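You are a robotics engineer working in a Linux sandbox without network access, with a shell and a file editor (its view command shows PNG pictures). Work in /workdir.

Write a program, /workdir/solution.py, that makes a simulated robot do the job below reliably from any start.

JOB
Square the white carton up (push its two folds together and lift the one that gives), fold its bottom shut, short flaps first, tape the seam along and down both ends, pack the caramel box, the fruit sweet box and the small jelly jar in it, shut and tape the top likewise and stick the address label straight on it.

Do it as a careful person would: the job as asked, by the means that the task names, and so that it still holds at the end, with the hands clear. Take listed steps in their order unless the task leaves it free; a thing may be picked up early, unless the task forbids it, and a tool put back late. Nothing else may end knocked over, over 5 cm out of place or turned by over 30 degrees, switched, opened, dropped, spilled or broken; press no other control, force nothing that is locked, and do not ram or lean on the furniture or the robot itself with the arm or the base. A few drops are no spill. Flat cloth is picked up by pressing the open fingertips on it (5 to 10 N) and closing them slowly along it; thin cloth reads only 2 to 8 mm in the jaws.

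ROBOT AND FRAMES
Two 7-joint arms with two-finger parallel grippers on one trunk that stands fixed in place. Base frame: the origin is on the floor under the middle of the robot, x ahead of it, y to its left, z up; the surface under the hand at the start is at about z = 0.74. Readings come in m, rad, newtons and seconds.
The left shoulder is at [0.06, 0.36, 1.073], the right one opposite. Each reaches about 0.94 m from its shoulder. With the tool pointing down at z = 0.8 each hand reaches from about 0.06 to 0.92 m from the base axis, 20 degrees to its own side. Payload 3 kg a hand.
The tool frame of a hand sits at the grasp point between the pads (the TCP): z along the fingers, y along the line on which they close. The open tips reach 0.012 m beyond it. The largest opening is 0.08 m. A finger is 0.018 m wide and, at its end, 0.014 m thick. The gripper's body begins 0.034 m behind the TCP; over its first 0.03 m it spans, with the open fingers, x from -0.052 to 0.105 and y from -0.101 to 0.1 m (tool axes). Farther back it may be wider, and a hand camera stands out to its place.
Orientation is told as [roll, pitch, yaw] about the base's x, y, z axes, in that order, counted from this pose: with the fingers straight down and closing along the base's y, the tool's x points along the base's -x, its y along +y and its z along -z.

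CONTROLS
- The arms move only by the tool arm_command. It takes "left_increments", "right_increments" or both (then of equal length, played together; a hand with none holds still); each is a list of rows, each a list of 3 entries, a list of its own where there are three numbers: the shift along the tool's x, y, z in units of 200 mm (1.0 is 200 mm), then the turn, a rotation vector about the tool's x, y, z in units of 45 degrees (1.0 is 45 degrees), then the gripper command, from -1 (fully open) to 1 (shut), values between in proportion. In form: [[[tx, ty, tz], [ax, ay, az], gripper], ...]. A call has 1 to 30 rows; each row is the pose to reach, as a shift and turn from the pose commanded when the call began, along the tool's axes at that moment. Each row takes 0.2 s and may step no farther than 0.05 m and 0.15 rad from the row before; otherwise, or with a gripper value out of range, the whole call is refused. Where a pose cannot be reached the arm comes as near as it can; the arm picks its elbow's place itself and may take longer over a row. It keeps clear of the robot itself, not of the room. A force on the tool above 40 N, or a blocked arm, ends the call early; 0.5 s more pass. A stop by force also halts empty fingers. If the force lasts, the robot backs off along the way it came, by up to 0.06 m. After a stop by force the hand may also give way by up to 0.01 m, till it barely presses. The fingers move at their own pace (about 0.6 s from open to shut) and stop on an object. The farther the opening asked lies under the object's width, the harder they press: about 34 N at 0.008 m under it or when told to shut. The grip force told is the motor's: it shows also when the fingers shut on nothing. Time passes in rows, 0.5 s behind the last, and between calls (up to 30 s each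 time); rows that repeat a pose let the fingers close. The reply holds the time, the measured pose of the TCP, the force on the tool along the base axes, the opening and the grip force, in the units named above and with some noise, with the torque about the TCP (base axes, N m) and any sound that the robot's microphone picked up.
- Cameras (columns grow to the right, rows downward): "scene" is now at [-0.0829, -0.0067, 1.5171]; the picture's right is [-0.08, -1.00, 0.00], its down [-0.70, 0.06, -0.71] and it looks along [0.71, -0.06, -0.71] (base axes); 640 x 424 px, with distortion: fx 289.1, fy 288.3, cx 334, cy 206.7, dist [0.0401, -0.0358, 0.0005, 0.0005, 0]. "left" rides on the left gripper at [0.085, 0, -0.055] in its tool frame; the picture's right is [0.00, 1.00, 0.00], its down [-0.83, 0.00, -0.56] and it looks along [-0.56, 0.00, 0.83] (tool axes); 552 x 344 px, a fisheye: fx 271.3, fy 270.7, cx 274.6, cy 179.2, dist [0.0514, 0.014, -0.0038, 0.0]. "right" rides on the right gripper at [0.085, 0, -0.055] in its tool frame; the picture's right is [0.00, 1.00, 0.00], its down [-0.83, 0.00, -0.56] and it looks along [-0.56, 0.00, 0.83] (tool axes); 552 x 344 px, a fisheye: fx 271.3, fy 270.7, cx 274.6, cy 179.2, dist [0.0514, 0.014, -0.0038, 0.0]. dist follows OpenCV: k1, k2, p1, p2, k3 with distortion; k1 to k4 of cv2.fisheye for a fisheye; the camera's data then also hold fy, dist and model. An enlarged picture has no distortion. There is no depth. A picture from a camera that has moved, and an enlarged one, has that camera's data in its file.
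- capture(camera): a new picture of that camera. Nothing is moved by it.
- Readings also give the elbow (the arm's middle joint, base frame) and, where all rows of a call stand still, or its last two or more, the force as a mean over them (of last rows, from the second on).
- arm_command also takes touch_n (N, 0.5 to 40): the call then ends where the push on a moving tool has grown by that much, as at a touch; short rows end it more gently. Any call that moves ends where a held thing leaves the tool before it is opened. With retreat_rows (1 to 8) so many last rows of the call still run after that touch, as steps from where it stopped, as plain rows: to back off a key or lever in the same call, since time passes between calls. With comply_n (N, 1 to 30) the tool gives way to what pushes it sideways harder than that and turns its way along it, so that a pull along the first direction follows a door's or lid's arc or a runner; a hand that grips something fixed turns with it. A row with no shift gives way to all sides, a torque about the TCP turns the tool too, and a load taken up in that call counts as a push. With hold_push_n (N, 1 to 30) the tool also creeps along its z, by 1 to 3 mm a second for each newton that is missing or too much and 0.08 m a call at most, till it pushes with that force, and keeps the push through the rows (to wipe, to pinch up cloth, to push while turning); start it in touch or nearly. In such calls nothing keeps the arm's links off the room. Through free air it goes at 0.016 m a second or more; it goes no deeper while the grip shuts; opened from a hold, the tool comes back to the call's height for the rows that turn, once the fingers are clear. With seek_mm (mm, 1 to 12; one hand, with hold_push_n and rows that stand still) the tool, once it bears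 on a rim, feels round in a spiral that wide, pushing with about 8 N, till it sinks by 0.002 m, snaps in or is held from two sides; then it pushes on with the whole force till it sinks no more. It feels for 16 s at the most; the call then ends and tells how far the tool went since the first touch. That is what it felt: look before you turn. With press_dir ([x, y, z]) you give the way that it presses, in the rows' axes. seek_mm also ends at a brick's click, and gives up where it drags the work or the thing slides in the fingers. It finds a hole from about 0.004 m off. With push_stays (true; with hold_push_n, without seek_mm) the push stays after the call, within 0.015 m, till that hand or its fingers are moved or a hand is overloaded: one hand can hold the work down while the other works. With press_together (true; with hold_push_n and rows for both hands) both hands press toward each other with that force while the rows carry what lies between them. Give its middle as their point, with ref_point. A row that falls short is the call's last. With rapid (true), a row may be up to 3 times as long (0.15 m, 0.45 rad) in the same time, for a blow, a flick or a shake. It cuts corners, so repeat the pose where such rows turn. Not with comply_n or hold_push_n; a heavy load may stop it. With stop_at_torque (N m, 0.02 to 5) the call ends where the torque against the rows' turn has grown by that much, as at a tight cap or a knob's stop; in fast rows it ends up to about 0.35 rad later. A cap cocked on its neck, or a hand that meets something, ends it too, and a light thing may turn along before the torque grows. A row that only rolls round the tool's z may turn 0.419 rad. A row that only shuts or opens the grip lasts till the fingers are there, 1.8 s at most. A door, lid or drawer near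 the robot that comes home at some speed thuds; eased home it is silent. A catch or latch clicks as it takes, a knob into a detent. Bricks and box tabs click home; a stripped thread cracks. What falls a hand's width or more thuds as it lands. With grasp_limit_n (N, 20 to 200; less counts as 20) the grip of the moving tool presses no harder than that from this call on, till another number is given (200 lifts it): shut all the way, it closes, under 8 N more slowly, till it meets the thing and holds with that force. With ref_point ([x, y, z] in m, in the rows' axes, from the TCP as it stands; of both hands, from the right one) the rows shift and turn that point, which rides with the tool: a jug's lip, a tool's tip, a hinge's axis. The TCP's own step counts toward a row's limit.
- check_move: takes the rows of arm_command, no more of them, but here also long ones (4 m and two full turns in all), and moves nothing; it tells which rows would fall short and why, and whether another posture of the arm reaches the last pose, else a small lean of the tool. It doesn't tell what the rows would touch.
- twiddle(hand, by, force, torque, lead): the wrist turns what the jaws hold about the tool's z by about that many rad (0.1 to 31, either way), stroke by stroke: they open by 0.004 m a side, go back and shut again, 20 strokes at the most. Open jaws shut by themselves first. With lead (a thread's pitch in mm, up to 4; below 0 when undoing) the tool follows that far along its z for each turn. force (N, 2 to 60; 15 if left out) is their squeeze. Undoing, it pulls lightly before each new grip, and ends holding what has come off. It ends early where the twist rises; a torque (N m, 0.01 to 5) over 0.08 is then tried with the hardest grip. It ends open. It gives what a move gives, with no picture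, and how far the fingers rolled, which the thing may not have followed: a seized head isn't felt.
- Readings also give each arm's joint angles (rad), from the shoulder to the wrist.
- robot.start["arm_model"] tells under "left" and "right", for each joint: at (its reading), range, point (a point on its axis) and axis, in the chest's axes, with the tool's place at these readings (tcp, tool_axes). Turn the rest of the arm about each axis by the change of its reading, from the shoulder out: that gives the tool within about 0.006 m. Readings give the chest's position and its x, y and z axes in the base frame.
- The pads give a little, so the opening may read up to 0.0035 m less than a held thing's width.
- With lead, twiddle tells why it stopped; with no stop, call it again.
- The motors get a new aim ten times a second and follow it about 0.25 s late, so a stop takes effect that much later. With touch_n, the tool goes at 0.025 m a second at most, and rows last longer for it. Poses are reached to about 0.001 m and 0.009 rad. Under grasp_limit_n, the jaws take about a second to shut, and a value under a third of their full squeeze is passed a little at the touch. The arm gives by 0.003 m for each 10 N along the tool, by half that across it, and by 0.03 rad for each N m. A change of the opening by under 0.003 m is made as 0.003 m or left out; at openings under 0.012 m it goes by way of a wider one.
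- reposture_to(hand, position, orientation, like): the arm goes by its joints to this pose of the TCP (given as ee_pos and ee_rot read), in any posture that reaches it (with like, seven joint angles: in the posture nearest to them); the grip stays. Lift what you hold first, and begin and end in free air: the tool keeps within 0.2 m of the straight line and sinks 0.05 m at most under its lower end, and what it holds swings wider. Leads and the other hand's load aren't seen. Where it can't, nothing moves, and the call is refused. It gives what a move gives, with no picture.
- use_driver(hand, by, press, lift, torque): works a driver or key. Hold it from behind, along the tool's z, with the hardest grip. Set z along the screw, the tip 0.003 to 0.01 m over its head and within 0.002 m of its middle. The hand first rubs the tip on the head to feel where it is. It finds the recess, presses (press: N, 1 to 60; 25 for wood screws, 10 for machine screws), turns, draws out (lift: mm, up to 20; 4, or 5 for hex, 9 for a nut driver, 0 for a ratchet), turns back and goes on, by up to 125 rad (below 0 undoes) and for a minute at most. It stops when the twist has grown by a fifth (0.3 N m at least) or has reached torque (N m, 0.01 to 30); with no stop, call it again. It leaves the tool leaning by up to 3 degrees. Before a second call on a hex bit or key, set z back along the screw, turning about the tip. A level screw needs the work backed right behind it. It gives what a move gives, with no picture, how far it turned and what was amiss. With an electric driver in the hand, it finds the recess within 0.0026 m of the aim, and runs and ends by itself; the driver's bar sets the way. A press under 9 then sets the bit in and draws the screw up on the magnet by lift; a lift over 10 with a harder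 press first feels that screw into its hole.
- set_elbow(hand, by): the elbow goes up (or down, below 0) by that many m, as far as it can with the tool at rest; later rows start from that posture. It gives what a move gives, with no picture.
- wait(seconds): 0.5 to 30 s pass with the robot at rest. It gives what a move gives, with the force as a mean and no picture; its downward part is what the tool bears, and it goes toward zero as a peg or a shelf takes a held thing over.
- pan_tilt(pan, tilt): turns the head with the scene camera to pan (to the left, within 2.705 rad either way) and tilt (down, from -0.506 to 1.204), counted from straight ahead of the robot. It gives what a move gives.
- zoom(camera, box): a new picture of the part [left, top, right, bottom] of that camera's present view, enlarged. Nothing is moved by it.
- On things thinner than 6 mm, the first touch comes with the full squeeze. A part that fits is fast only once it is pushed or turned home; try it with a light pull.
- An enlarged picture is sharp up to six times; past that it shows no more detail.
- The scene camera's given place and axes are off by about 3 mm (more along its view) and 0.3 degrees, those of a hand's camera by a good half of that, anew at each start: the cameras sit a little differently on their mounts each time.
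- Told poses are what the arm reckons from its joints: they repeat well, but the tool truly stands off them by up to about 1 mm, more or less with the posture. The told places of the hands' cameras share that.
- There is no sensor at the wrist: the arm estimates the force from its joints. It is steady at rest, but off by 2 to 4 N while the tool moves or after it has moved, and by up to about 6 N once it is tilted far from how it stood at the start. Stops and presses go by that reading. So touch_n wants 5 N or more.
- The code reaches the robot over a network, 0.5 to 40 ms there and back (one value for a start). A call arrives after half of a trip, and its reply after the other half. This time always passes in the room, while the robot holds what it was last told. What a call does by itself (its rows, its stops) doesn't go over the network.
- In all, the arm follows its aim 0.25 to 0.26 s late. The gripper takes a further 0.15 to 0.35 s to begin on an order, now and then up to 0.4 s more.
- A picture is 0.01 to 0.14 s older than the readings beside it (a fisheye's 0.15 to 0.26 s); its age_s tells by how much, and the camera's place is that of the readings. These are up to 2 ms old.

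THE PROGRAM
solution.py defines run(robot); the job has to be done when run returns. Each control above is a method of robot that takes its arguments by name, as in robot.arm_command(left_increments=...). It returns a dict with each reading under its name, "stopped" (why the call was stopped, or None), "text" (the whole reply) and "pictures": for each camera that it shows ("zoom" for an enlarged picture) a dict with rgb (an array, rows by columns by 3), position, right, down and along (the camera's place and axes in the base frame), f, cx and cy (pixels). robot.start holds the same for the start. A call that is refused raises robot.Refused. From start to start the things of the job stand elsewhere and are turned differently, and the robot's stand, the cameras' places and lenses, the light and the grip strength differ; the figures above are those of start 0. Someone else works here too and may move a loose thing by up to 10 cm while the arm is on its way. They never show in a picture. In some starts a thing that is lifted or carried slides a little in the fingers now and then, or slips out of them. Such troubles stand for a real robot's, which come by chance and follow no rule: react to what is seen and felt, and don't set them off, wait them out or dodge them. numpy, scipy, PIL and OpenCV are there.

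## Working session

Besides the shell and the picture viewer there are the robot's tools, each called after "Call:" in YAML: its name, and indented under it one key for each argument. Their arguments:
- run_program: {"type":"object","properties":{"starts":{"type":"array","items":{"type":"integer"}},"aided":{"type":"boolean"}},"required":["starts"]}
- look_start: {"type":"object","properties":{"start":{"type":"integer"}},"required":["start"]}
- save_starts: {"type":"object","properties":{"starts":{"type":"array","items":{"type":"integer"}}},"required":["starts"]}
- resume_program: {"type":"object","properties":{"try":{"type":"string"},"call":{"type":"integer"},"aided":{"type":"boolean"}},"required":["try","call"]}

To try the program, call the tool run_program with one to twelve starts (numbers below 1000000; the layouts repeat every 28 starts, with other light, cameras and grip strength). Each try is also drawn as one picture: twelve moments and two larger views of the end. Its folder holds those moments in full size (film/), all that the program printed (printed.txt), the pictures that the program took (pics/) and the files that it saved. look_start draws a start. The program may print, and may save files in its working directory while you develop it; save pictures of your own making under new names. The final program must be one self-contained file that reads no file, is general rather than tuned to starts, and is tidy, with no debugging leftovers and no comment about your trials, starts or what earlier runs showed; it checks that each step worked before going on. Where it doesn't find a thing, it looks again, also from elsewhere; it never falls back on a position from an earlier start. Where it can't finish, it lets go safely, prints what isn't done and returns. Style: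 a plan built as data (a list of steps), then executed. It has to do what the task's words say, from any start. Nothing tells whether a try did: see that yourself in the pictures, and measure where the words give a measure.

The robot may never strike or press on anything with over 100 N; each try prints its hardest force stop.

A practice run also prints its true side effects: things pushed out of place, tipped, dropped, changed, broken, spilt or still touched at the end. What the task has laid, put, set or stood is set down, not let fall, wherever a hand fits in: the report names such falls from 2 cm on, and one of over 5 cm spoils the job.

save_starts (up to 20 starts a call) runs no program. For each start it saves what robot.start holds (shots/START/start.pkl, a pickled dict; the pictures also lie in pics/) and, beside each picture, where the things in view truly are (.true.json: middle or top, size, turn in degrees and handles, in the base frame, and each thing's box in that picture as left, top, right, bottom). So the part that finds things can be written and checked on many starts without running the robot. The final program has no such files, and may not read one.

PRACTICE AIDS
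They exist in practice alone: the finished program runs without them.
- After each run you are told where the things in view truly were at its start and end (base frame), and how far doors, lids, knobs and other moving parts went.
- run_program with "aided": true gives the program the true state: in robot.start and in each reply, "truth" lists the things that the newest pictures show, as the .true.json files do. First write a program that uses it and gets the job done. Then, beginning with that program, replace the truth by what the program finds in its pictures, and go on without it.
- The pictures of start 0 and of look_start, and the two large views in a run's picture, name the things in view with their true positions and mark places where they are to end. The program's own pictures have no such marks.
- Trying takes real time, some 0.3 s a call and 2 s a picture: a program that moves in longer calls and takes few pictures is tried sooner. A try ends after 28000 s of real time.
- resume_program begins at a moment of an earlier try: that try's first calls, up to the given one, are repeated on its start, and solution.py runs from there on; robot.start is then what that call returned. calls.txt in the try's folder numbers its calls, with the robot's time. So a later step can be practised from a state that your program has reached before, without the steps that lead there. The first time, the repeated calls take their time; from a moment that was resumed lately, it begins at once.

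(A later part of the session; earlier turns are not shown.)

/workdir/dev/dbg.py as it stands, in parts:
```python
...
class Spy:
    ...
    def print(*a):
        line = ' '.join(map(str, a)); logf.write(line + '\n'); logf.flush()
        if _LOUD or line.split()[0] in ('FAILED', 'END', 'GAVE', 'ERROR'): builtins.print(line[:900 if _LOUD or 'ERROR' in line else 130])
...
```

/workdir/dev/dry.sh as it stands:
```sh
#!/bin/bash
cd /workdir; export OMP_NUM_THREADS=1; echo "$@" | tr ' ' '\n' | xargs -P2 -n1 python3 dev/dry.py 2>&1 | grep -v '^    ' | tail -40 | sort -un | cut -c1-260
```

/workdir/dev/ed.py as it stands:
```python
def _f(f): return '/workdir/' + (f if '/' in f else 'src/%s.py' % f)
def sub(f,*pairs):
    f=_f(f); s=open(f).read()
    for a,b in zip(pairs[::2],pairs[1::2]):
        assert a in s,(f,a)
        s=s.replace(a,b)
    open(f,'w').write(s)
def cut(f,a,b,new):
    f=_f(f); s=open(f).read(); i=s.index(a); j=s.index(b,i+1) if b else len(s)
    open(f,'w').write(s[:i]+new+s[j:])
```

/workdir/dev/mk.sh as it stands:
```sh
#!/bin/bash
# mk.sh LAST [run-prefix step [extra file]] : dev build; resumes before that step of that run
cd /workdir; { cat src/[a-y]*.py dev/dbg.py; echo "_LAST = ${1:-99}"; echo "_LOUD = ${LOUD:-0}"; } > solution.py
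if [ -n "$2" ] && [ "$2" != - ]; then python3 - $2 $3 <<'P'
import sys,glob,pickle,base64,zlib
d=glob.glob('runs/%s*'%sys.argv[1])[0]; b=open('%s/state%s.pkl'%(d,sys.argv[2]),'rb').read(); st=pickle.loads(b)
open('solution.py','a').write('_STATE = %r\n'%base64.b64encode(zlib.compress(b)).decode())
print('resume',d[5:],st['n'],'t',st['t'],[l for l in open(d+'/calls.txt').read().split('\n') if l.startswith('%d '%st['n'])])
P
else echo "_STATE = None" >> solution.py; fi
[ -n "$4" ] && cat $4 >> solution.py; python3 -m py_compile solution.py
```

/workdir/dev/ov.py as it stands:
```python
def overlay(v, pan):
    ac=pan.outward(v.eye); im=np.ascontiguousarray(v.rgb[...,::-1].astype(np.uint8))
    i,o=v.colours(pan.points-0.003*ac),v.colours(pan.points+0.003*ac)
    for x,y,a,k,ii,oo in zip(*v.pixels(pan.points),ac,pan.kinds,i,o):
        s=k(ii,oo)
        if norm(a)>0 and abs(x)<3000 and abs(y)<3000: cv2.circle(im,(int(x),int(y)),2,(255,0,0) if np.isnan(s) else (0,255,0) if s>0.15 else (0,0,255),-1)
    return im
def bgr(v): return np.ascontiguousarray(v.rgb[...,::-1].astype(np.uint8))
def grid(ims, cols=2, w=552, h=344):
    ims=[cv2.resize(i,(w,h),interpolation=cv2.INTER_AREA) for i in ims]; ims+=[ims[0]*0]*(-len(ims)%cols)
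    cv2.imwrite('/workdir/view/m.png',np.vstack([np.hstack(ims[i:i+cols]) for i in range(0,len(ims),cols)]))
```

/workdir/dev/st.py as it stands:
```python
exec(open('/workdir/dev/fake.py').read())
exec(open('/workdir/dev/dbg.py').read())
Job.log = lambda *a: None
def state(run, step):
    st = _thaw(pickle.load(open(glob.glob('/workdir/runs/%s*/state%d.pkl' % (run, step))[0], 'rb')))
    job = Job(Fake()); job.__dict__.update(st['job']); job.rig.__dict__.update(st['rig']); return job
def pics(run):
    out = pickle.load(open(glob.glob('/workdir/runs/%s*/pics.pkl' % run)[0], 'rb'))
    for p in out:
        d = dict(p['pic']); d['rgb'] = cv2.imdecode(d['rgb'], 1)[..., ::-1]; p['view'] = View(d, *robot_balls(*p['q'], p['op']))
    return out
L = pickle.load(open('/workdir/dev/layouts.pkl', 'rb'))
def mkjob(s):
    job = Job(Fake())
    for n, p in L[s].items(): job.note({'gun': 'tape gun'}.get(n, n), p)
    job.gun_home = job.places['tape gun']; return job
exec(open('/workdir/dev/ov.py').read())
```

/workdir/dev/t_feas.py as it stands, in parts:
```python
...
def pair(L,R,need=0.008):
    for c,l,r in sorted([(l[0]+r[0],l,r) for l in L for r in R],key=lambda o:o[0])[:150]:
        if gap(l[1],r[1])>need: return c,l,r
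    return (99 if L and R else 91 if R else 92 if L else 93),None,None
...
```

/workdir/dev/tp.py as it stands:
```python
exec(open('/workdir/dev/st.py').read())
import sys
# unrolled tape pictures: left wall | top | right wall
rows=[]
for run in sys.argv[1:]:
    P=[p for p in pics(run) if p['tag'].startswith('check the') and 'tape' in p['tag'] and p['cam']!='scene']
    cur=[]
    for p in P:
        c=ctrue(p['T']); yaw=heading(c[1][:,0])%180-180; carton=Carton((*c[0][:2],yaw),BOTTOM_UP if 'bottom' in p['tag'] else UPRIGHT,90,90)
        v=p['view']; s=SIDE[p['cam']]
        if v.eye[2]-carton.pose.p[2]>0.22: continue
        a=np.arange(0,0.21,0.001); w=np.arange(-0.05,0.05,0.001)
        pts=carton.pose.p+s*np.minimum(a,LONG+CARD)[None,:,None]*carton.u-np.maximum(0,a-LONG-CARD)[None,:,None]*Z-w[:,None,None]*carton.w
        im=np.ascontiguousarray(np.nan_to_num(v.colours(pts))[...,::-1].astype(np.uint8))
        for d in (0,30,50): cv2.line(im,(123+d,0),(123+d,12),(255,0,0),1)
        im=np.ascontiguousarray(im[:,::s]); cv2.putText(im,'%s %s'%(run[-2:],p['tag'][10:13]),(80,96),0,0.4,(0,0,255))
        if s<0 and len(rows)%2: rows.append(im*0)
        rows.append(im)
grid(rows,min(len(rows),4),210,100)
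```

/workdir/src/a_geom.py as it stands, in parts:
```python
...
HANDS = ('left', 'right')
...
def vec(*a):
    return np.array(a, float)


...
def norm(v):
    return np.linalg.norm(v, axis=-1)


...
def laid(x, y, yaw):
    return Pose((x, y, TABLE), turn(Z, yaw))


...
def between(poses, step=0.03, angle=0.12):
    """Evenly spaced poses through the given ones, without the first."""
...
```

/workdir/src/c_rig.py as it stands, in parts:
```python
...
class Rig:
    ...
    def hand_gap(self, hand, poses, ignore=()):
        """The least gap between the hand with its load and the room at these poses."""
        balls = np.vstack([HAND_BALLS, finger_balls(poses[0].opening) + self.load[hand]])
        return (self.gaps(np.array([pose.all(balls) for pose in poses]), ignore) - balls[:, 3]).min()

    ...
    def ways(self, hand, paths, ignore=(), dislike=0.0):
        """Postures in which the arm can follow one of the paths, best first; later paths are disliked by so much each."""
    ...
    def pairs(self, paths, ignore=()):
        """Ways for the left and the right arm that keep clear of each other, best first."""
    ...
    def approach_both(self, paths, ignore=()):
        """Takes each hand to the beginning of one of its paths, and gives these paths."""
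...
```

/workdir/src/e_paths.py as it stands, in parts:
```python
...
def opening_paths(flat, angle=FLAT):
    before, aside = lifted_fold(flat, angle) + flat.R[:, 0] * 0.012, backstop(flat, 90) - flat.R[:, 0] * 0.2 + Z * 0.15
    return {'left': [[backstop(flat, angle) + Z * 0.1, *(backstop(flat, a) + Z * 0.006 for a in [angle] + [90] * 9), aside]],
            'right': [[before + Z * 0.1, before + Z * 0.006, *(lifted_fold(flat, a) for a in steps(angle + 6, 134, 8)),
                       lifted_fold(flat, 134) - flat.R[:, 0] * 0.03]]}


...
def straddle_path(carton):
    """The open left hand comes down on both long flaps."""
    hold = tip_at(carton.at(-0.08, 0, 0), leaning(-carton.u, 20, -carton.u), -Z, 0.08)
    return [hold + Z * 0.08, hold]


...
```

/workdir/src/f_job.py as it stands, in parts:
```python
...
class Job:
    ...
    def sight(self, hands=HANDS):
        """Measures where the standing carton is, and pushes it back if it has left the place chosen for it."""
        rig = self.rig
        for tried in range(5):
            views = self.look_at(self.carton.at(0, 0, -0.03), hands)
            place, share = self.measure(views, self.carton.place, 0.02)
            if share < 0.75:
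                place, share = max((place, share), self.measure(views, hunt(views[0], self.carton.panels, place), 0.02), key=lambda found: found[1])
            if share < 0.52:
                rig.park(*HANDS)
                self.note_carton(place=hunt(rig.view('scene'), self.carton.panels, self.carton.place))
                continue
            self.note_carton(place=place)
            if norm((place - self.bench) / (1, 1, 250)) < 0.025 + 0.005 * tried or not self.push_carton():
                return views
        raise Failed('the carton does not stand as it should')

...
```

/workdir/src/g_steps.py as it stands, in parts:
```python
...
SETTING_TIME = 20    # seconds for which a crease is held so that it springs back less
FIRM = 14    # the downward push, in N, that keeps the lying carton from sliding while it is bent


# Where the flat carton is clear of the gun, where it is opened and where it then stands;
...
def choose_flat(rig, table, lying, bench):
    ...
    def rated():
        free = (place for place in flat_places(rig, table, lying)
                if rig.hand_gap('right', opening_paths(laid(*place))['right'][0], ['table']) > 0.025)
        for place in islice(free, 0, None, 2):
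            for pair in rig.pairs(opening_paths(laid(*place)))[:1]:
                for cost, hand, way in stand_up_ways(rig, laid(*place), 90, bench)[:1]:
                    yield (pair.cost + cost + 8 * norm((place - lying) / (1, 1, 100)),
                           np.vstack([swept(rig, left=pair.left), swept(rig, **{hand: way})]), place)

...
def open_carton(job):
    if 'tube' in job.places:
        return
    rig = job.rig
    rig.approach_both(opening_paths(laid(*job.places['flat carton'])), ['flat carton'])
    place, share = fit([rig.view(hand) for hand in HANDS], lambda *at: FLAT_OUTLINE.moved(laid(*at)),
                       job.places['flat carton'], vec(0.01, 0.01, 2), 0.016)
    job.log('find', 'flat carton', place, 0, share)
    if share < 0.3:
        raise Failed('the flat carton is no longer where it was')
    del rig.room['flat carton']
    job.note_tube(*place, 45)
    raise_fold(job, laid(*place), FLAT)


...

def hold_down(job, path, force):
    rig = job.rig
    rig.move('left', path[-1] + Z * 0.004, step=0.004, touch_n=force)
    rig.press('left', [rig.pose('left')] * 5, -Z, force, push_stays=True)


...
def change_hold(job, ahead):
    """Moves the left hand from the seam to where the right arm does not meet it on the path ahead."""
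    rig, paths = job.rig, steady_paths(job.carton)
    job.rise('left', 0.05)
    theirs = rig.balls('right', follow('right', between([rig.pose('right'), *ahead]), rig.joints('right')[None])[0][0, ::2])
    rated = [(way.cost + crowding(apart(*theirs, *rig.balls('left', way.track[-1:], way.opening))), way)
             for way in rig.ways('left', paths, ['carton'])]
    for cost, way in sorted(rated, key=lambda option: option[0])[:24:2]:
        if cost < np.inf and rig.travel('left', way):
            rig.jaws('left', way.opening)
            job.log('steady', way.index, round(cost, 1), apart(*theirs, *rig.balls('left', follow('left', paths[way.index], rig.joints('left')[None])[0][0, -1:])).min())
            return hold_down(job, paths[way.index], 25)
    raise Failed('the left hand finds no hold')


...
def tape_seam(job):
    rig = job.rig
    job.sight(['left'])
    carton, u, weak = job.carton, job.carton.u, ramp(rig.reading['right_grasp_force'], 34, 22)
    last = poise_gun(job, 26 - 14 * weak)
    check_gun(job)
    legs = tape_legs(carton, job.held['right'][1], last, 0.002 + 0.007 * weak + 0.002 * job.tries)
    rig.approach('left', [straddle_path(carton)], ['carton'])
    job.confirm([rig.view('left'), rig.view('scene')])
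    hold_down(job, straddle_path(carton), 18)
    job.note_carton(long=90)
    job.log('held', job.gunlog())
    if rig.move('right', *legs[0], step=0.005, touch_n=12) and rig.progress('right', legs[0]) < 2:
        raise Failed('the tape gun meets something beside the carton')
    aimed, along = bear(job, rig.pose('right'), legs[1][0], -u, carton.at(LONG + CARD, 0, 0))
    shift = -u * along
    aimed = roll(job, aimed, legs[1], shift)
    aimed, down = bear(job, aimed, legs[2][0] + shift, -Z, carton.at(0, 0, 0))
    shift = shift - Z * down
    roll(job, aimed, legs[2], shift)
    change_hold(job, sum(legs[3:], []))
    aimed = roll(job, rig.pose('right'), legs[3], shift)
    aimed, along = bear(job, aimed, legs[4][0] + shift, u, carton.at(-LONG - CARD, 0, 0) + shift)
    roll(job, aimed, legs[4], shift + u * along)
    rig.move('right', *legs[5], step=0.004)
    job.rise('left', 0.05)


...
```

```bash
cd /workdir && export OMP_NUM_THREADS=1 && sed -n 34,44p runs/087_start61/log.txt | cut -c1-120; cat > /tmp/t.py <<'EOF'
exec(open('/workdir/dev/st.py').read())
job = state('087_start61', 5); rig = job.rig
print(job.layout.flat, job.places)
for pl in (job.layout.flat, (.622, .241, -60.4), job.places['flat carton']):
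    P = opening_paths(laid(*pl))
    print(pl, [(h, len(rig.ways(h, P[h], ['arm', 'flat carton'])), [round(rig.hand_gap(h, between(p), ['flat carton', 'table']), 3) for p in P[h]]) for h in HANDS], [round(p.cost, 1) for p in rig.pairs(P, ['flat carton'])[:3]])
EOF
python3 /tmp/t.py; sed -n 560,700p src/g_steps.py
```

```text
== 5 open the carton #107 t=211 real 443
FAILED 5 #107 the arms find no way there together ['approach_both']
== 4 slide the flat carton between the hands #109 t=217 real 447
  find flat carton [  0.622   0.238 -60.55 ] 0.59 0.68 ERR 3,-4/0.1
== 5 open the carton #112 t=221 real 452
FAILED 5 #112 the arms find no way there together ['approach_both']
== 4 slide the flat carton between the hands #114 t=226 real 456
  find flat carton [  0.622   0.238 -61.236] 0.58 0.70 ERR 3,-4/-0.5
== 5 open the carton #117 t=231 real 463
  find flat carton [  0.62    0.242 -61.4  ] 0.00 0.76 ERR 1,0/-0.7
#129 arc 2 [-0.0093 0.0009 0.002 ] F [-10. 20. 1.] [ 10. -21. 1.] th=2.5 c=[0.651 0.187 0.747] yaw=-61.6 tilt=0.1
[  0.6164   0.238  -60.3274] {'table': array([ 0.8847,  0.2693, 13.8015]), 'leaflet': array([ 0.914 ,  0.3773, -3.6033]), 'flat carton': array([  0.6216,   0.2406, -60.4124]), 'tape gun': array([ 0.951 , -0.2589, 10.1799]), 'label': array([ 0.7391, -0.2215, 14.501 ]), 'fruit sweet box': array([  0.5481,   0.8457, 103.8015]), 'caramel box': array([ 0.431 ,  0.8169, 13.8015]), 'jelly jar': array([0.7504, 0.623 , 0.0005])}
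[  0.6164   0.238  -60.3274] [('left', 77, [np.float64(0.177)]), ('right', 40, [np.float64(0.027)])] [np.float64(1.3), np.float64(1.3), np.float64(1.3)]
(0.622, 0.241, -60.4) [('left', 76, [np.float64(0.171)]), ('right', 0, [np.float64(0.028)])] []
[  0.6216   0.2406 -60.4124] [('left', 76, [np.float64(0.172)]), ('right', 0, [np.float64(0.028)])] []
    job.log('held', job.gunlog())
    if rig.move('right', *legs[0], step=0.005, touch_n=12) and rig.progress('right', legs[0]) < 2:
        raise Failed('the tape gun meets something beside the carton')
    aimed, along = bear(job, rig.pose('right'), legs[1][0], -u, carton.at(LONG + CARD, 0, 0))
    shift = -u * along
    aimed = roll(job, aimed, legs[1], shift)
    aimed, down = bear(job, aimed, legs[2][0] + shift, -Z, carton.at(0, 0, 0))
    shift = shift - Z * down
    roll(job, aimed, legs[2], shift)
    change_hold(job, sum(legs[3:], []))
    aimed = roll(job, rig.pose('right'), legs[3], shift)
    aimed, along = bear(job, aimed, legs[4][0] + shift, u, carton.at(-LONG - CARD, 0, 0) + shift)
    roll(job, aimed, legs[4], shift + u * along)
    rig.move('right', *legs[5], step=0.004)
    job.rise('left', 0.05)


def put_gun(job):
    job.rig.park('left')
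    if 'right' in job.held:
        job.put('right', gun_places(job), 5)


def shift_parcel(job):
    """Pushes the taped carton to the left if it stands where the gun belongs."""
    left = laid(*job.places['table']).R[:, 1]
    by = next((by for by in steps(0, 0.3, 0.02)
               if gun_fits(job.rig.imagine(carton=job.carton.changed(place=job.carton.place + left * by).blocks()), job.layout.berth)), 0)
    if by:
        job.log('benches', 'parcel', round(by, 2))
        job.bench = job.carton.place + left * (by + 0.04)
        job.sight()


def fetch_gun(job):
    if job.layout.aside:
        carry_gun(job, job.layout.berth)


def return_gun(job):
    slide_gun(job, job.layout.home)


def taped(view, carton, line):
    """Whether brown tape shows at each of these points of the seam."""
    brown = tint(view.colours(np.array(line)[:, None] + vec(-0.055, -0.012, 0.012, 0.055)[:, None] * carton.w), 0, 2)
    return brown[:, 1:3].min(1) - brown[:, ::3].max(1) > 0.3


def check_tape(job):
    job.sight()
    rig, carton = job.rig, job.carton
    for hand in HANDS:
        out = SIDE[hand] * carton.u
        end = carton.pose.p + out * LONG
        rig.approach(hand, [[Pose(end + o * 0.12 + Z * 0.12, leaning(o, 12, o), 0.08)] for a in (0, 25, -25, 45, -45) for o in [turn(Z, a) @ out]],
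                     dislike=0.1)
        line = [end - out * along for along in steps(0.01, LONG, 0.01)] + [end + out * CARD - Z * down for down in steps(0.012, 0.04, 0.007)]
        if not taped(rig.view(hand), carton, line).all():
            raise Failed('the tape does not cover the seam and both ends')


def flip_carton(job):
    if job.carton.height == UPRIGHT:
        return
    rig = job.rig
    paths, carton = job.close_in(flip_paths), job.carton
    rig.move_both({hand: paths[hand][1] + carton.u * SIDE[hand] * 0.006 for hand in HANDS}, 0.006)
    rig.move_both({hand: paths[hand][1] for hand in HANDS}, 0.001, touch_n=8)
    rig.play({hand: [rig.pose(hand)] * 10 for hand in HANDS}, hold_push_n=14, press_together=True)
    rig.play({hand: rig.fitted(hand, paths[hand][1:-6], carton.u) for hand in HANDS}, hold_push_n=14, press_together=True)
    job.log('low')
    rig.play({hand: rig.fitted(hand, paths[hand][-7:-1], carton.u) for hand in HANDS}, hold_push_n=14, press_together=True, touch_n=10)
    job.log('down')
    rig.move_both({hand: paths[hand][-1] for hand in HANDS}, 0.002)
    job.log('free')
    job.note_carton(height=UPRIGHT, short=0, long=0)


def check_upright(job):
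    views = job.sight()
    shut = job.carton.changed(height=BOTTOM_UP)
    if taped(views[0], shut, [shut.at(along, 0, 0) for along in steps(-0.1, 0.1, 0.02)]).mean() > 0.7:
        job.note_carton(height=BOTTOM_UP, short=90, long=90)
        raise Failed('the carton still stands bottom up')


def pack(job, name):
    rig = job.rig
    if 'left' not in job.held:
        if not packable(rig, name, job.places[name]):
            shift_goods(job, name, lambda spot: norm((spot - job.carton.place)[:2]) > 0.3)
        job.take('left', name, [BERTHS[name].grip])
    views = job.sight(['right'])
    rig.park('right')
    rig.approach('left', [packing_path(job.carton, name, job.held['left'][1])], ['carton', 'table'])
    job.check_hold('left')
    job.note_carton(place=job.confirm(views + [rig.view('left')]))
    path = packing_path(job.carton, name, job.held['left'][1])
    rig.move('left', *path[:-1], step=0.005, touch_n=8)
    high = job.lower('left', path[-1], 0.002)
    job.log('lowered', high)
    if high > 0.005 + 0.004 * job.tries:
        rig.move('left', *path[-3::-1], step=0.008)
        raise Failed('the %s catches on something in the carton' % name)
    job.let_go('left', GOODS[name][1] + 0.012)
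    now = rig.pose('left')
    rig.move('left', now - now.R[:, 2] * 0.01 + Z * 0.01, step=0.003)
    rig.move('left', now + Z * 0.04, now + Z * 0.24, step=0.01)
    job.log('out', rig.view('left') and '', job.goodslog())


def take_label(job):
    rig = job.rig
    rig.park('left')
    styles = [style for style in PINCHES if any(way.cost < 1.5 for way in rig.ways('right', label_paths(job.carton, style), ['carton']))]
    index, (over, before, pinch, lifted, away) = job.reach_for('right', 'label', lambda label: [pinch_path(label, style) for style in styles], 0.2)
    job.pinch = styles[index]
    job.log('benches', job.pinch)
    rig.move('right', over, before)
    rig.move('right', pinch, step=0.004, touch_n=8)
    rig.move('right', rig.pose('right') + (lifted.p - pinch.p), step=0.004)
    rig.jaws('right', 0, grasp_limit_n=200)
    job.log('pinched', rig.width('right'), job.labellog())
    rig.move('right', away.jaws(0), step=0.005)
    job.log('drawn', rig.width('right'), job.labellog())
    if rig.width('right') < 0.0003 and job.find('label', [rig.view('right')], around(job.places['label'], 0.02)):
        raise Failed('the label is still on its feeder')
    rig.load['right'] = [(x, 0, z, 0.03) for x in (-0.015, 0.015) for z in (0.035, 0.08)]


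def stick_label(job):
    rig = job.rig
    job.sight(['left'])
    rig.park('left')
    paths = label_paths(job.carton, job.pinch)
    index = rig.approach('right', paths, ['carton'])
    over, *lay, away = paths[index]
    job.log('over', index, job.labellog())
    rig.move('right', over, *lay, step=0.004)
    job.log('laid')
```

```bash
cd /workdir && export OMP_NUM_THREADS=1 && grep -n "rolled" dev/*.py dev/mk.sh | cut -c1-260; grep -A16 "^== 11 tape the bottom #233" runs/087_start54/log.txt | cut -c1-125; python3 dev/tp.py 087_start54; grep -n "def tape_legs" -A42 src/e_paths.py
```

```text
dev/dbg.py:135:        job.log('rolled', (1000 * job.carton.pose.inverse().at(*(aimed @ GUN_GRIP.inverse()).at(*GUN_ROLLER))).round()[::2], '%.1f' % (Rotation.from_matrix(rig.pose('right').R @ aimed.R.T).as_rotvec(degrees=True) @ job.carton.w), job.gunlog())
dev/tp.py:3:# unrolled tape pictures: left wall | top | right wall
== 11 tape the bottom #233 t=499 real 736
#236 sight [0.634 0.064] [-53.8 -0.4 -0. -0.9 -0.3 0.7] 0.86 ERR 3,-0/-0.4 bb=87 fb=87 lb=98 rb=93 th=90.0 c=[0.631 0.064 0.8
#243 poised 22 1.9 F [-0. 1. 1.] [ 5. -1. -3.] bb=87 fb=87 lb=98 rb=93 th=90.0 c=[0.63 0.064 0.879] yaw=-53.4 tilt=0.0
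#244 in hand 0.0008 0.7083 F [-0. 1. 1.] [ 5. -1. -3.] bb=87 fb=87 lb=98 rb=93 th=90.0 c=[0.63 0.064 0.879] yaw=-53.4 tilt=0.
#248 confirm [0.631 0.069] [-53.2 -2.8 0. -0.3 -2.7 -0.7] 0.68 ERR 0,5/0.3 bb=87 fb=87 lb=98 rb=93 th=90.0 c=[0.631 0.064 0.8
#250 held rol [186. -2. 20.] w=22.0 G=31 M=0.09 off [-0. -1. -0.] F [-2. -1. 17.] [ 5. -0. -2.] bb=87 fb=88 lb=98 rb=93 th=90
#252 bear 0.0021 rol [134. 0. -53.] w=22.0 G=31 M=-0.60 off [ 0. -0. 0.] F [-4. -1. 18.] [ 9. -1. -2.] bb=87 fb=88 lb=98 rb=9
#253 bear 0.0031 rol [133. 0. -53.] w=22.0 G=31 M=-0.71 off [-0. -0. -0.] F [-4. -1. 18.] [10. -1. -1.] bb=87 fb=88 lb=98 rb=
#254 rolled [110. 15.] 0.3 rol [109. -0. 15.] w=22.0 G=31 M=0.27 off [ 2. -1. 0.] F [-4. -0. 18.] [ 4. -0. -0.] bb=88 fb=88 l
#255 bear 0.0012 rol [111. 0. 12.] w=22.0 G=30 M=0.99 off [ 1. -1. 0.] F [-4. -0. 17.] [ 5. -1. 5.] lb=98 rb=93 th=90.1 c=[0.
#256 rolled [37. 13.] 0.1 rol [37. 1. 13.] w=22.0 G=31 M=0.38 off [ 1. -1. 1.] F [-5. -0. 17.] [ 5. -2. -2.] lb=98 rb=93 th=9
#261 steady 2 1.1 0.0203 F [-1. 2. 2.] [ 5. -2. -0.] lb=98 rb=93 th=90.1 c=[0.631 0.065 0.879] yaw=-53.4 tilt=0.0
#264 rolled [-4. 9.] 0.3 rol [-5. 0. 13.] w=22.0 G=31 M=0.50 off [ 1. -1. 1.] F [-3. 1. 25.] [ 6. 0. 10.] lb=98 rb=93 th=90.1
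#265 rolled [-52. 8.] -1.2 rol [-49. -0. 13.] w=22.0 G=31 M=-0.37 off [ 1. -1. 1.] F [-3. 2. 25.] [ 6. -3. 8.] lb=98 rb=93 th
#266 rolled [-97. 5.] -1.7 rol [-93. 0. 12.] w=22.0 G=31 M=-0.60 off [ 1. -0. 0.] F [-1. 2. 24.] [ 6. -2. 6.] lb=98 rb=93 th=
#267 rolled [-148. -8.] 0.0 rol [-148. 0. -8.] w=22.0 G=31 M=0.63 off [ 1. -0. 0.] F [-1. 2. 24.] [ 5. -1. -1.] lb=98 rb=93 t
#268 bear 0.0011 rol [-139. -0. -6.] w=22.0 G=31 M=1.01 off [ 1. -1. 0.] F [-1. 3. 24.] [ 1. 0. -4.] lb=98 rb=93 th=90.1 c=[0
134:def tape_legs(carton, grip, last=18, extra=0.0):
135-    """The gun hand's way: to the right wall, up it, on to the top, along the seam, down the left wall to the cut, and off.
136-
137-    At the left wall the gun has the last tilt: the smaller that is, the weaker the grip may be.
138-    On the walls the hand presses deeper and deeper, by the extra depth in all, since the jaws yield as it goes.
139-    """
140-    def gun(along, height, tilt, facing=None):
141-        roller, R = carton.at(along, 0, height), axes(-carton.w, carton.u * cos(tilt) - Z * sin(tilt))
142-        hand = Pose(roller - R @ GUN_ROLLER, R) @ grip.jaws(0)
143-        if facing is None:
144-            return hand
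145-        way = -carton.u * cos(facing) - Z * sin(facing)
146-        lever = np.cross(roller - hand.p, way) @ carton.w
147-        force = np.interp(abs(lever), (0.07, 0.11, 0.16), ROLLER_PUSH)
148-        return hand.turned(turn(carton.w, TWIST_GIVE * lever * force), hand.p) + way * PUSH_GIVE * force
149-
150-    wall, top, middle, (first, cut) = LONG + CARD + ROLLER, ROLLER, min(35, last + 14), GUN_TILTS
151-    return [[gun(wall + 0.05, 0.02, first), gun(wall + 0.03, -TAIL, first), gun(wall + 0.006, -TAIL, first)],
152-            [gun(wall, -TAIL, first, 0), gun(wall - extra / 3, -TAIL, first, 0), gun(wall - extra, -0.006, first, 0),
153-             gun(wall + 0.004, -0.002, first), gun(wall - 0.003, top + 0.002, first), gun(LONG - 0.007, top + 0.002, first)],
154-            [gun(LONG - 0.007, top, first, 90), gun(0.04, top, first, 90), gun(0.04, top + 0.001, first)],
155-            [*(gun(0.04 - 0.13 * k, top, first + (middle - first) * k, 90) for k in steps(0, 1, 0.034)), gun(-LONG - 0.006, top, middle, 90),
156-             gun(-LONG - 0.008, top + 0.003, middle), gun(-wall - 0.008, 0.009, last), gun(-wall - 0.008, -0.007, last)],
157-            [gun(-wall, -0.007, last, 180), gun(extra / 3 - wall, -TAIL, last, 180), *(gun(-wall, -TAIL, tilt, 180) for tilt in steps(last, cut, 2))],
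158-            [gun(-wall - 0.035, -TAIL, cut)]]
159-
160-
161-# Ways to grip the end of the gun's handle: the side on which the hand's camera is, and how far the hand leans.
162-HOISTS = [(1, 20), (-1, 0), (-1, -20), (-1, 20), (1, 45)]
163-
164-
165-def hoist_paths(gun, side):
166-    """Lifts the gun, which lies upright (1) or overturned (-1), by the end of its handle till it hangs."""
167-    grips = [gun @ Pose((-0.138, -0.018 * side, 0.026 + 0.003 * side), leaning(-X, lean, camera * X), 0.05) for camera, lean in HOISTS]
168-    return [[above(grip) + Z * 0.05, grip, grip.jaws(0) + Z * 0.33] for grip in grips]
169-
170-
171-def landing_path(goal, camera):
172-    """Swings the nose of the hanging gun forward, and lays the gun down nose first."""
173-    arc = [goal @ Pose((0.15 - 0.288 * cos(a), -0.018, 0.029 + 0.288 * sin(a)), leaning(-X, 20, camera * X)) for a in steps(78, 0, 6)]
174-    return [goal @ Pose((-0.14, -0.018, 0.42), leaning(-X, -20, camera * X)), arc[0] + Z * 0.03, *arc]
175-
176-
```

View /workdir/view/m.png

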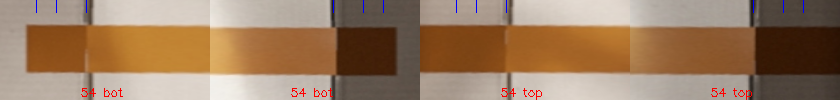

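```bash
cd /workdir && for f in runs/08[67]*/log.txt runs/078*/log.txt; do awk -v f=$(echo $f | sed 's/.*start//; s/.log.txt//') '/ held rol/{match($0,/[bf][bt]=[0-9]+ [bf][bt]=[0-9]+/); h=substr($0,RSTART,RLENGTH); n=0; w=1} / rolled /{ if (w) {match($0,/rolled.*w=[0-9.]+/); print f, h, substr($0,RSTART,RLENGTH); w=0} }' $f; done | cut -c1-80 | paste - - ; grep -n "def straddle_path" -A22 src/e_paths.py
```

```text
44 bb=84 fb=85 rolled [113. 15.] 0.2 rol [114. -0. 15.] w=21.9	44 bt=88 ft=87 rolled [113. 15.] -0.0 rol [112. 0. 14.] w=21.9
52 bb=88 fb=89 rolled [112. 15.] -0.3 rol [113. 0. 14.] w=22.1	53 bb=86 fb=87 rolled [114. 15.] 0.1 rol [114. -1. 15.] w=22.1
53 bt=85 ft=84 rolled [113. 15.] 0.3 rol [113. -1. 16.] w=22.1	54 bb=79 fb=80 rolled [111. 14.] -2.1 rol [121. 0. 14.] w=22.4
54 bb=87 fb=88 rolled [110. 15.] 0.3 rol [109. -0. 15.] w=22.0	54 bt=83 ft=81 rolled [111. 14.] 0.0 rol [112. 0. 14.] w=22.0
56 bb=86 fb=86 rolled [113. 14.] 0.2 rol [112. 1. 15.] w=22.0	57 bb=85 fb=86 rolled [113. 15.] 0.3 rol [112. 0. 16.] w=22.1
57 bt=88 ft=87 rolled [114. 15.] 0.1 rol [113. -0. 15.] w=22.1	58 bb=87 fb=87 rolled [113. 14.] 0.1 rol [112. 1. 15.] w=22.1
58 bt=89 ft=88 rolled [114. 15.] 0.2 rol [114. 0. 15.] w=22.1	59 bb=87 fb=88 rolled [113. 14.] 0.5 rol [111. 0. 15.] w=22.1
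59 bt=89 ft=88 rolled [112. 14.] 0.2 rol [111. -1. 14.] w=22.1	60 bb=83 fb=84 rolled [113. 14.] 0.1 rol [113. -0. 14.] w=22.1
60 bt=86 ft=84 rolled [110. 13.] 0.2 rol [110. 1. 13.] w=22.1	61 bb=88 fb=89 rolled [115. 15.] 0.0 rol [116. 1. 15.] w=21.9
61 bt=86 ft=84 rolled [114. 14.] 0.3 rol [114. 0. 15.] w=21.9	64 bb=85 fb=85 rolled [113. 14.] 0.2 rol [112. -0. 15.] w=22.1
64 bt=86 ft=86 rolled [114. 15.] 0.6 rol [113. 0. 15.] w=22.1	33 bb=84 fb=84 rolled [109. 14.] 0.2 rol [108. 0. 13.] w=22.0
33 bt=86 ft=86 rolled [112. 13.] 0.0 rol [111. 0. 14.] w=22.0	37 bb=86 fb=87 rolled [114. 14.] 0.1 rol [114. -1. 15.] w=22.0
37  rolled [113. 14.] -0.1 rol [113. 0. 13.] w=22.0	37 bt=86 ft=85 rolled [114. 14.] 0.2 rol [113. -1. 15.] w=22.0
40 bb=86 fb=85 rolled [112. 15.] -0.1 rol [112. -1. 14.] w=22.0	41 bb=85 fb=86 rolled [113. 15.] 0.0 rol [112. -1. 15.] w=22.0
41 bt=88 ft=87 rolled [114. 14.] 0.1 rol [114. 1. 14.] w=22.0	42 bb=86 fb=86 rolled [109. 13.] 0.2 rol [108. 1. 14.] w=22.0
42 bt=86 ft=86 rolled [113. 13.] -0.1 rol [113. 1. 13.] w=22.0	45 bb=87 fb=87 rolled [113. 13.] 0.1 rol [112. 1. 13.] w=22.1
45 bt=88 ft=87 rolled [114. 14.] 0.1 rol [113. 0. 15.] w=22.1	46 bb=84 fb=85 rolled [113. 14.] 0.1 rol [112. 1. 15.] w=22.0
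46 bt=85 ft=84 rolled [112. 14.] 0.3 rol [111. -0. 15.] w=22.0	49 bb=86 fb=86 rolled [114. 14.] 0.2 rol [113. 0. 15.] w=22.1
49 bt=89 ft=88 rolled [113. 14.] 0.1 rol [113. 1. 14.] w=22.1	50 bb=86 fb=86 rolled [114. 14.] 0.1 rol [113. -0. 14.] w=22.0
50 bt=87 ft=87 rolled [113. 13.] 0.1 rol [112. 0. 14.] w=22.0	51 bb=83 fb=84 rolled [111. 15.] 0.5 rol [109. -2. 16.] w=22.0
51 bt=86 ft=84 rolled [112. 16.] 0.0 rol [113. 0. 16.] w=22.0	
119:def straddle_path(carton):
120-    """The open left hand comes down on both long flaps."""
121-    hold = tip_at(carton.at(-0.08, 0, 0), leaning(-carton.u, 20, -carton.u), -Z, 0.08)
122-    return [hold + Z * 0.08, hold]
123-
124-
125-def steady_paths(carton):
126-    """The left hand comes down on the far edge of the top, beside the gun's way."""
127-    holds = [tip_at(carton.at(along, 0.068, 0), leaning(out, lean, camera * out), -Z, 0.045)
128-             for along, toward, lean, camera in ((-0.08, 0, 15, 1), (-0.08, 0, 35, 1), (-0.08, 0, 60, -1), (-0.08, 30, 60, -1),
129-                                                 (-0.08, 30, 45, 1), (0.04, 0, 15, 1), (0.04, 30, 65, -1))
130-             for out in [turn(Z, toward) @ carton.w]]
131-    return [[hold + Z * 0.025, hold] for hold in holds]
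132-
133-
134-def tape_legs(carton, grip, last=18, extra=0.0):
135-    """The gun hand's way: to the right wall, up it, on to the top, along the seam, down the left wall to the cut, and off.
136-
137-    At the left wall the gun has the last tilt: the smaller that is, the weaker the grip may be.
138-    On the walls the hand presses deeper and deeper, by the extra depth in all, since the jaws yield as it goes.
139-    """
140-    def gun(along, height, tilt, facing=None):
141-        roller, R = carton.at(along, 0, height), axes(-carton.w, carton.u * cos(tilt) - Z * sin(tilt))
```

```bash
cd /workdir && export OMP_NUM_THREADS=1 && cat > /tmp/e.py <<'EOF'
exec(open('/workdir/dev/ed.py').read())
sub('g_steps', "hold_down(job, straddle_path(carton), 18)", "hold_down(job, straddle_path(carton))",
 "hold_down(job, paths[way.index], 25)", "hold_down(job, paths[way.index])",
 "def hold_down(job, path, force):", "def hold_down(job, path, force=25):",
 """                    yield (pair.cost + cost + 8 * norm((place - lying) / (1, 1, 100)),
""", """                    stretched = not rig.ways('right', opening_paths(laid(*(place + FARTHER)))['right'], ['arm'])
                    yield (pair.cost + cost + 8 * norm((place - lying) / (1, 1, 100)) + stretched,
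""",
 """    rig.approach_both(opening_paths(laid(*job.places['flat carton'])), ['flat carton'])
""", """    try:
        rig.approach_both(opening_paths(laid(*job.places['flat carton'])), ['flat carton'])
    except Unreachable:
        job.layout = job.layout._replace(flat=job.layout.flat - FARTHER)
        raise
""",
 """while it is bent

""", """while it is bent
FARTHER = vec(0.012, 0.012, 0)    # a small step away from the right shoulder
""")
sub('f_job', "< 0.025 + 0.005 * tried or", "< (0.015 if job.tries > 1 else 0.025) + 0.005 * tried or")
EOF
python3 /tmp/e.py; sed -n 700,770p src/g_steps.py; cat dev/final.sh
```

```text
    paths = label_paths(job.carton, job.pinch)
    index = rig.approach('right', paths, ['carton'])
    over, *lay, away = paths[index]
    job.log('over', index, job.labellog())
    rig.move('right', over, *lay, step=0.004)
    job.log('laid')
    rig.jaws('right', 0.012)
    rig.move('right', away.jaws(0.012), step=0.003)
    rig.load['right'] = []


def press_label(job):
    rig, carton = job.rig, job.carton
    rig.park('right')
    paths = [[tip_at(carton.at(along, LABEL_ASIDE, height), axes(-Z, s * carton.u), -Z, 0.03) for along in (-0.038, 0, 0.038) for height in (0.015, 0)]
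             for s in (1, -1)]
    path = paths[rig.approach('left', [[path[0] + Z * 0.1, *path] for path in paths], ['carton'])]
    for over, touch in zip(path[::2], path[1::2]):
        rig.move('left', over)
        job.lower('left', touch, 0.004)
        rig.move('left', over)
    job.rise('left', 0.1)


def check_label(job):
    """Looks for the label's edges where it lies on the tape."""
    views, top = job.sight(), job.carton.pose
    outline = Outline(edges([(-0.057, -0.022, 0), (-0.057, -0.038, 0), (0.057, -0.038, 0), (0.057, -0.022, 0)], white_edge, 0.005, False))
    (_, _, askew), share = fit(views, lambda x, y, yaw: outline.moved(top @ Pose((x, y, 0), turn(Z, yaw))),
                               (0, LABEL_ASIDE, 0), vec(0.01, 0.01, 5), 0.014)
    job.log('label', job.stucklog(), askew, share)
    if share < 0.5 or abs(askew) > 6:
        raise Failed('the label does not lie straight on the top')


def stand_clear(job):
    job.rig.park(*HANDS)


#!/bin/bash
# final build: src without the dev log lines
cd /workdir; python3 - <<'P'
import glob,re
s=''.join(open(f).read() for f in sorted(glob.glob('src/*.py')))
s=s.replace("    def log(self, *words):\n        pass\n\n","")
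s=re.sub(r"(?m)^ *(job|self)\.log\(.*\n","",s)
open('solution.py','w').write(s)
P
python3 -m py_compile solution.py && wc solution.py; grep -n "log(" solution.py | grep -v np.log
```

```bash
cd /workdir && export OMP_NUM_THREADS=1 && sed -i 's/(0.015 if job.tries > 1/(0.015 if self.tries > 1/' src/f_job.py && dev/dry.sh 5 12 2>&1 | tail -8 | cut -c1-200; dev/mk.sh 99
```

```text
5 (choose wh 45s) C F 22 2.0 22 1.7 #504 160rad 69deg 72s
12 (choose wh 46s) J C 12 1.9 12 1.9 #507 161rad 69deg 74s
```

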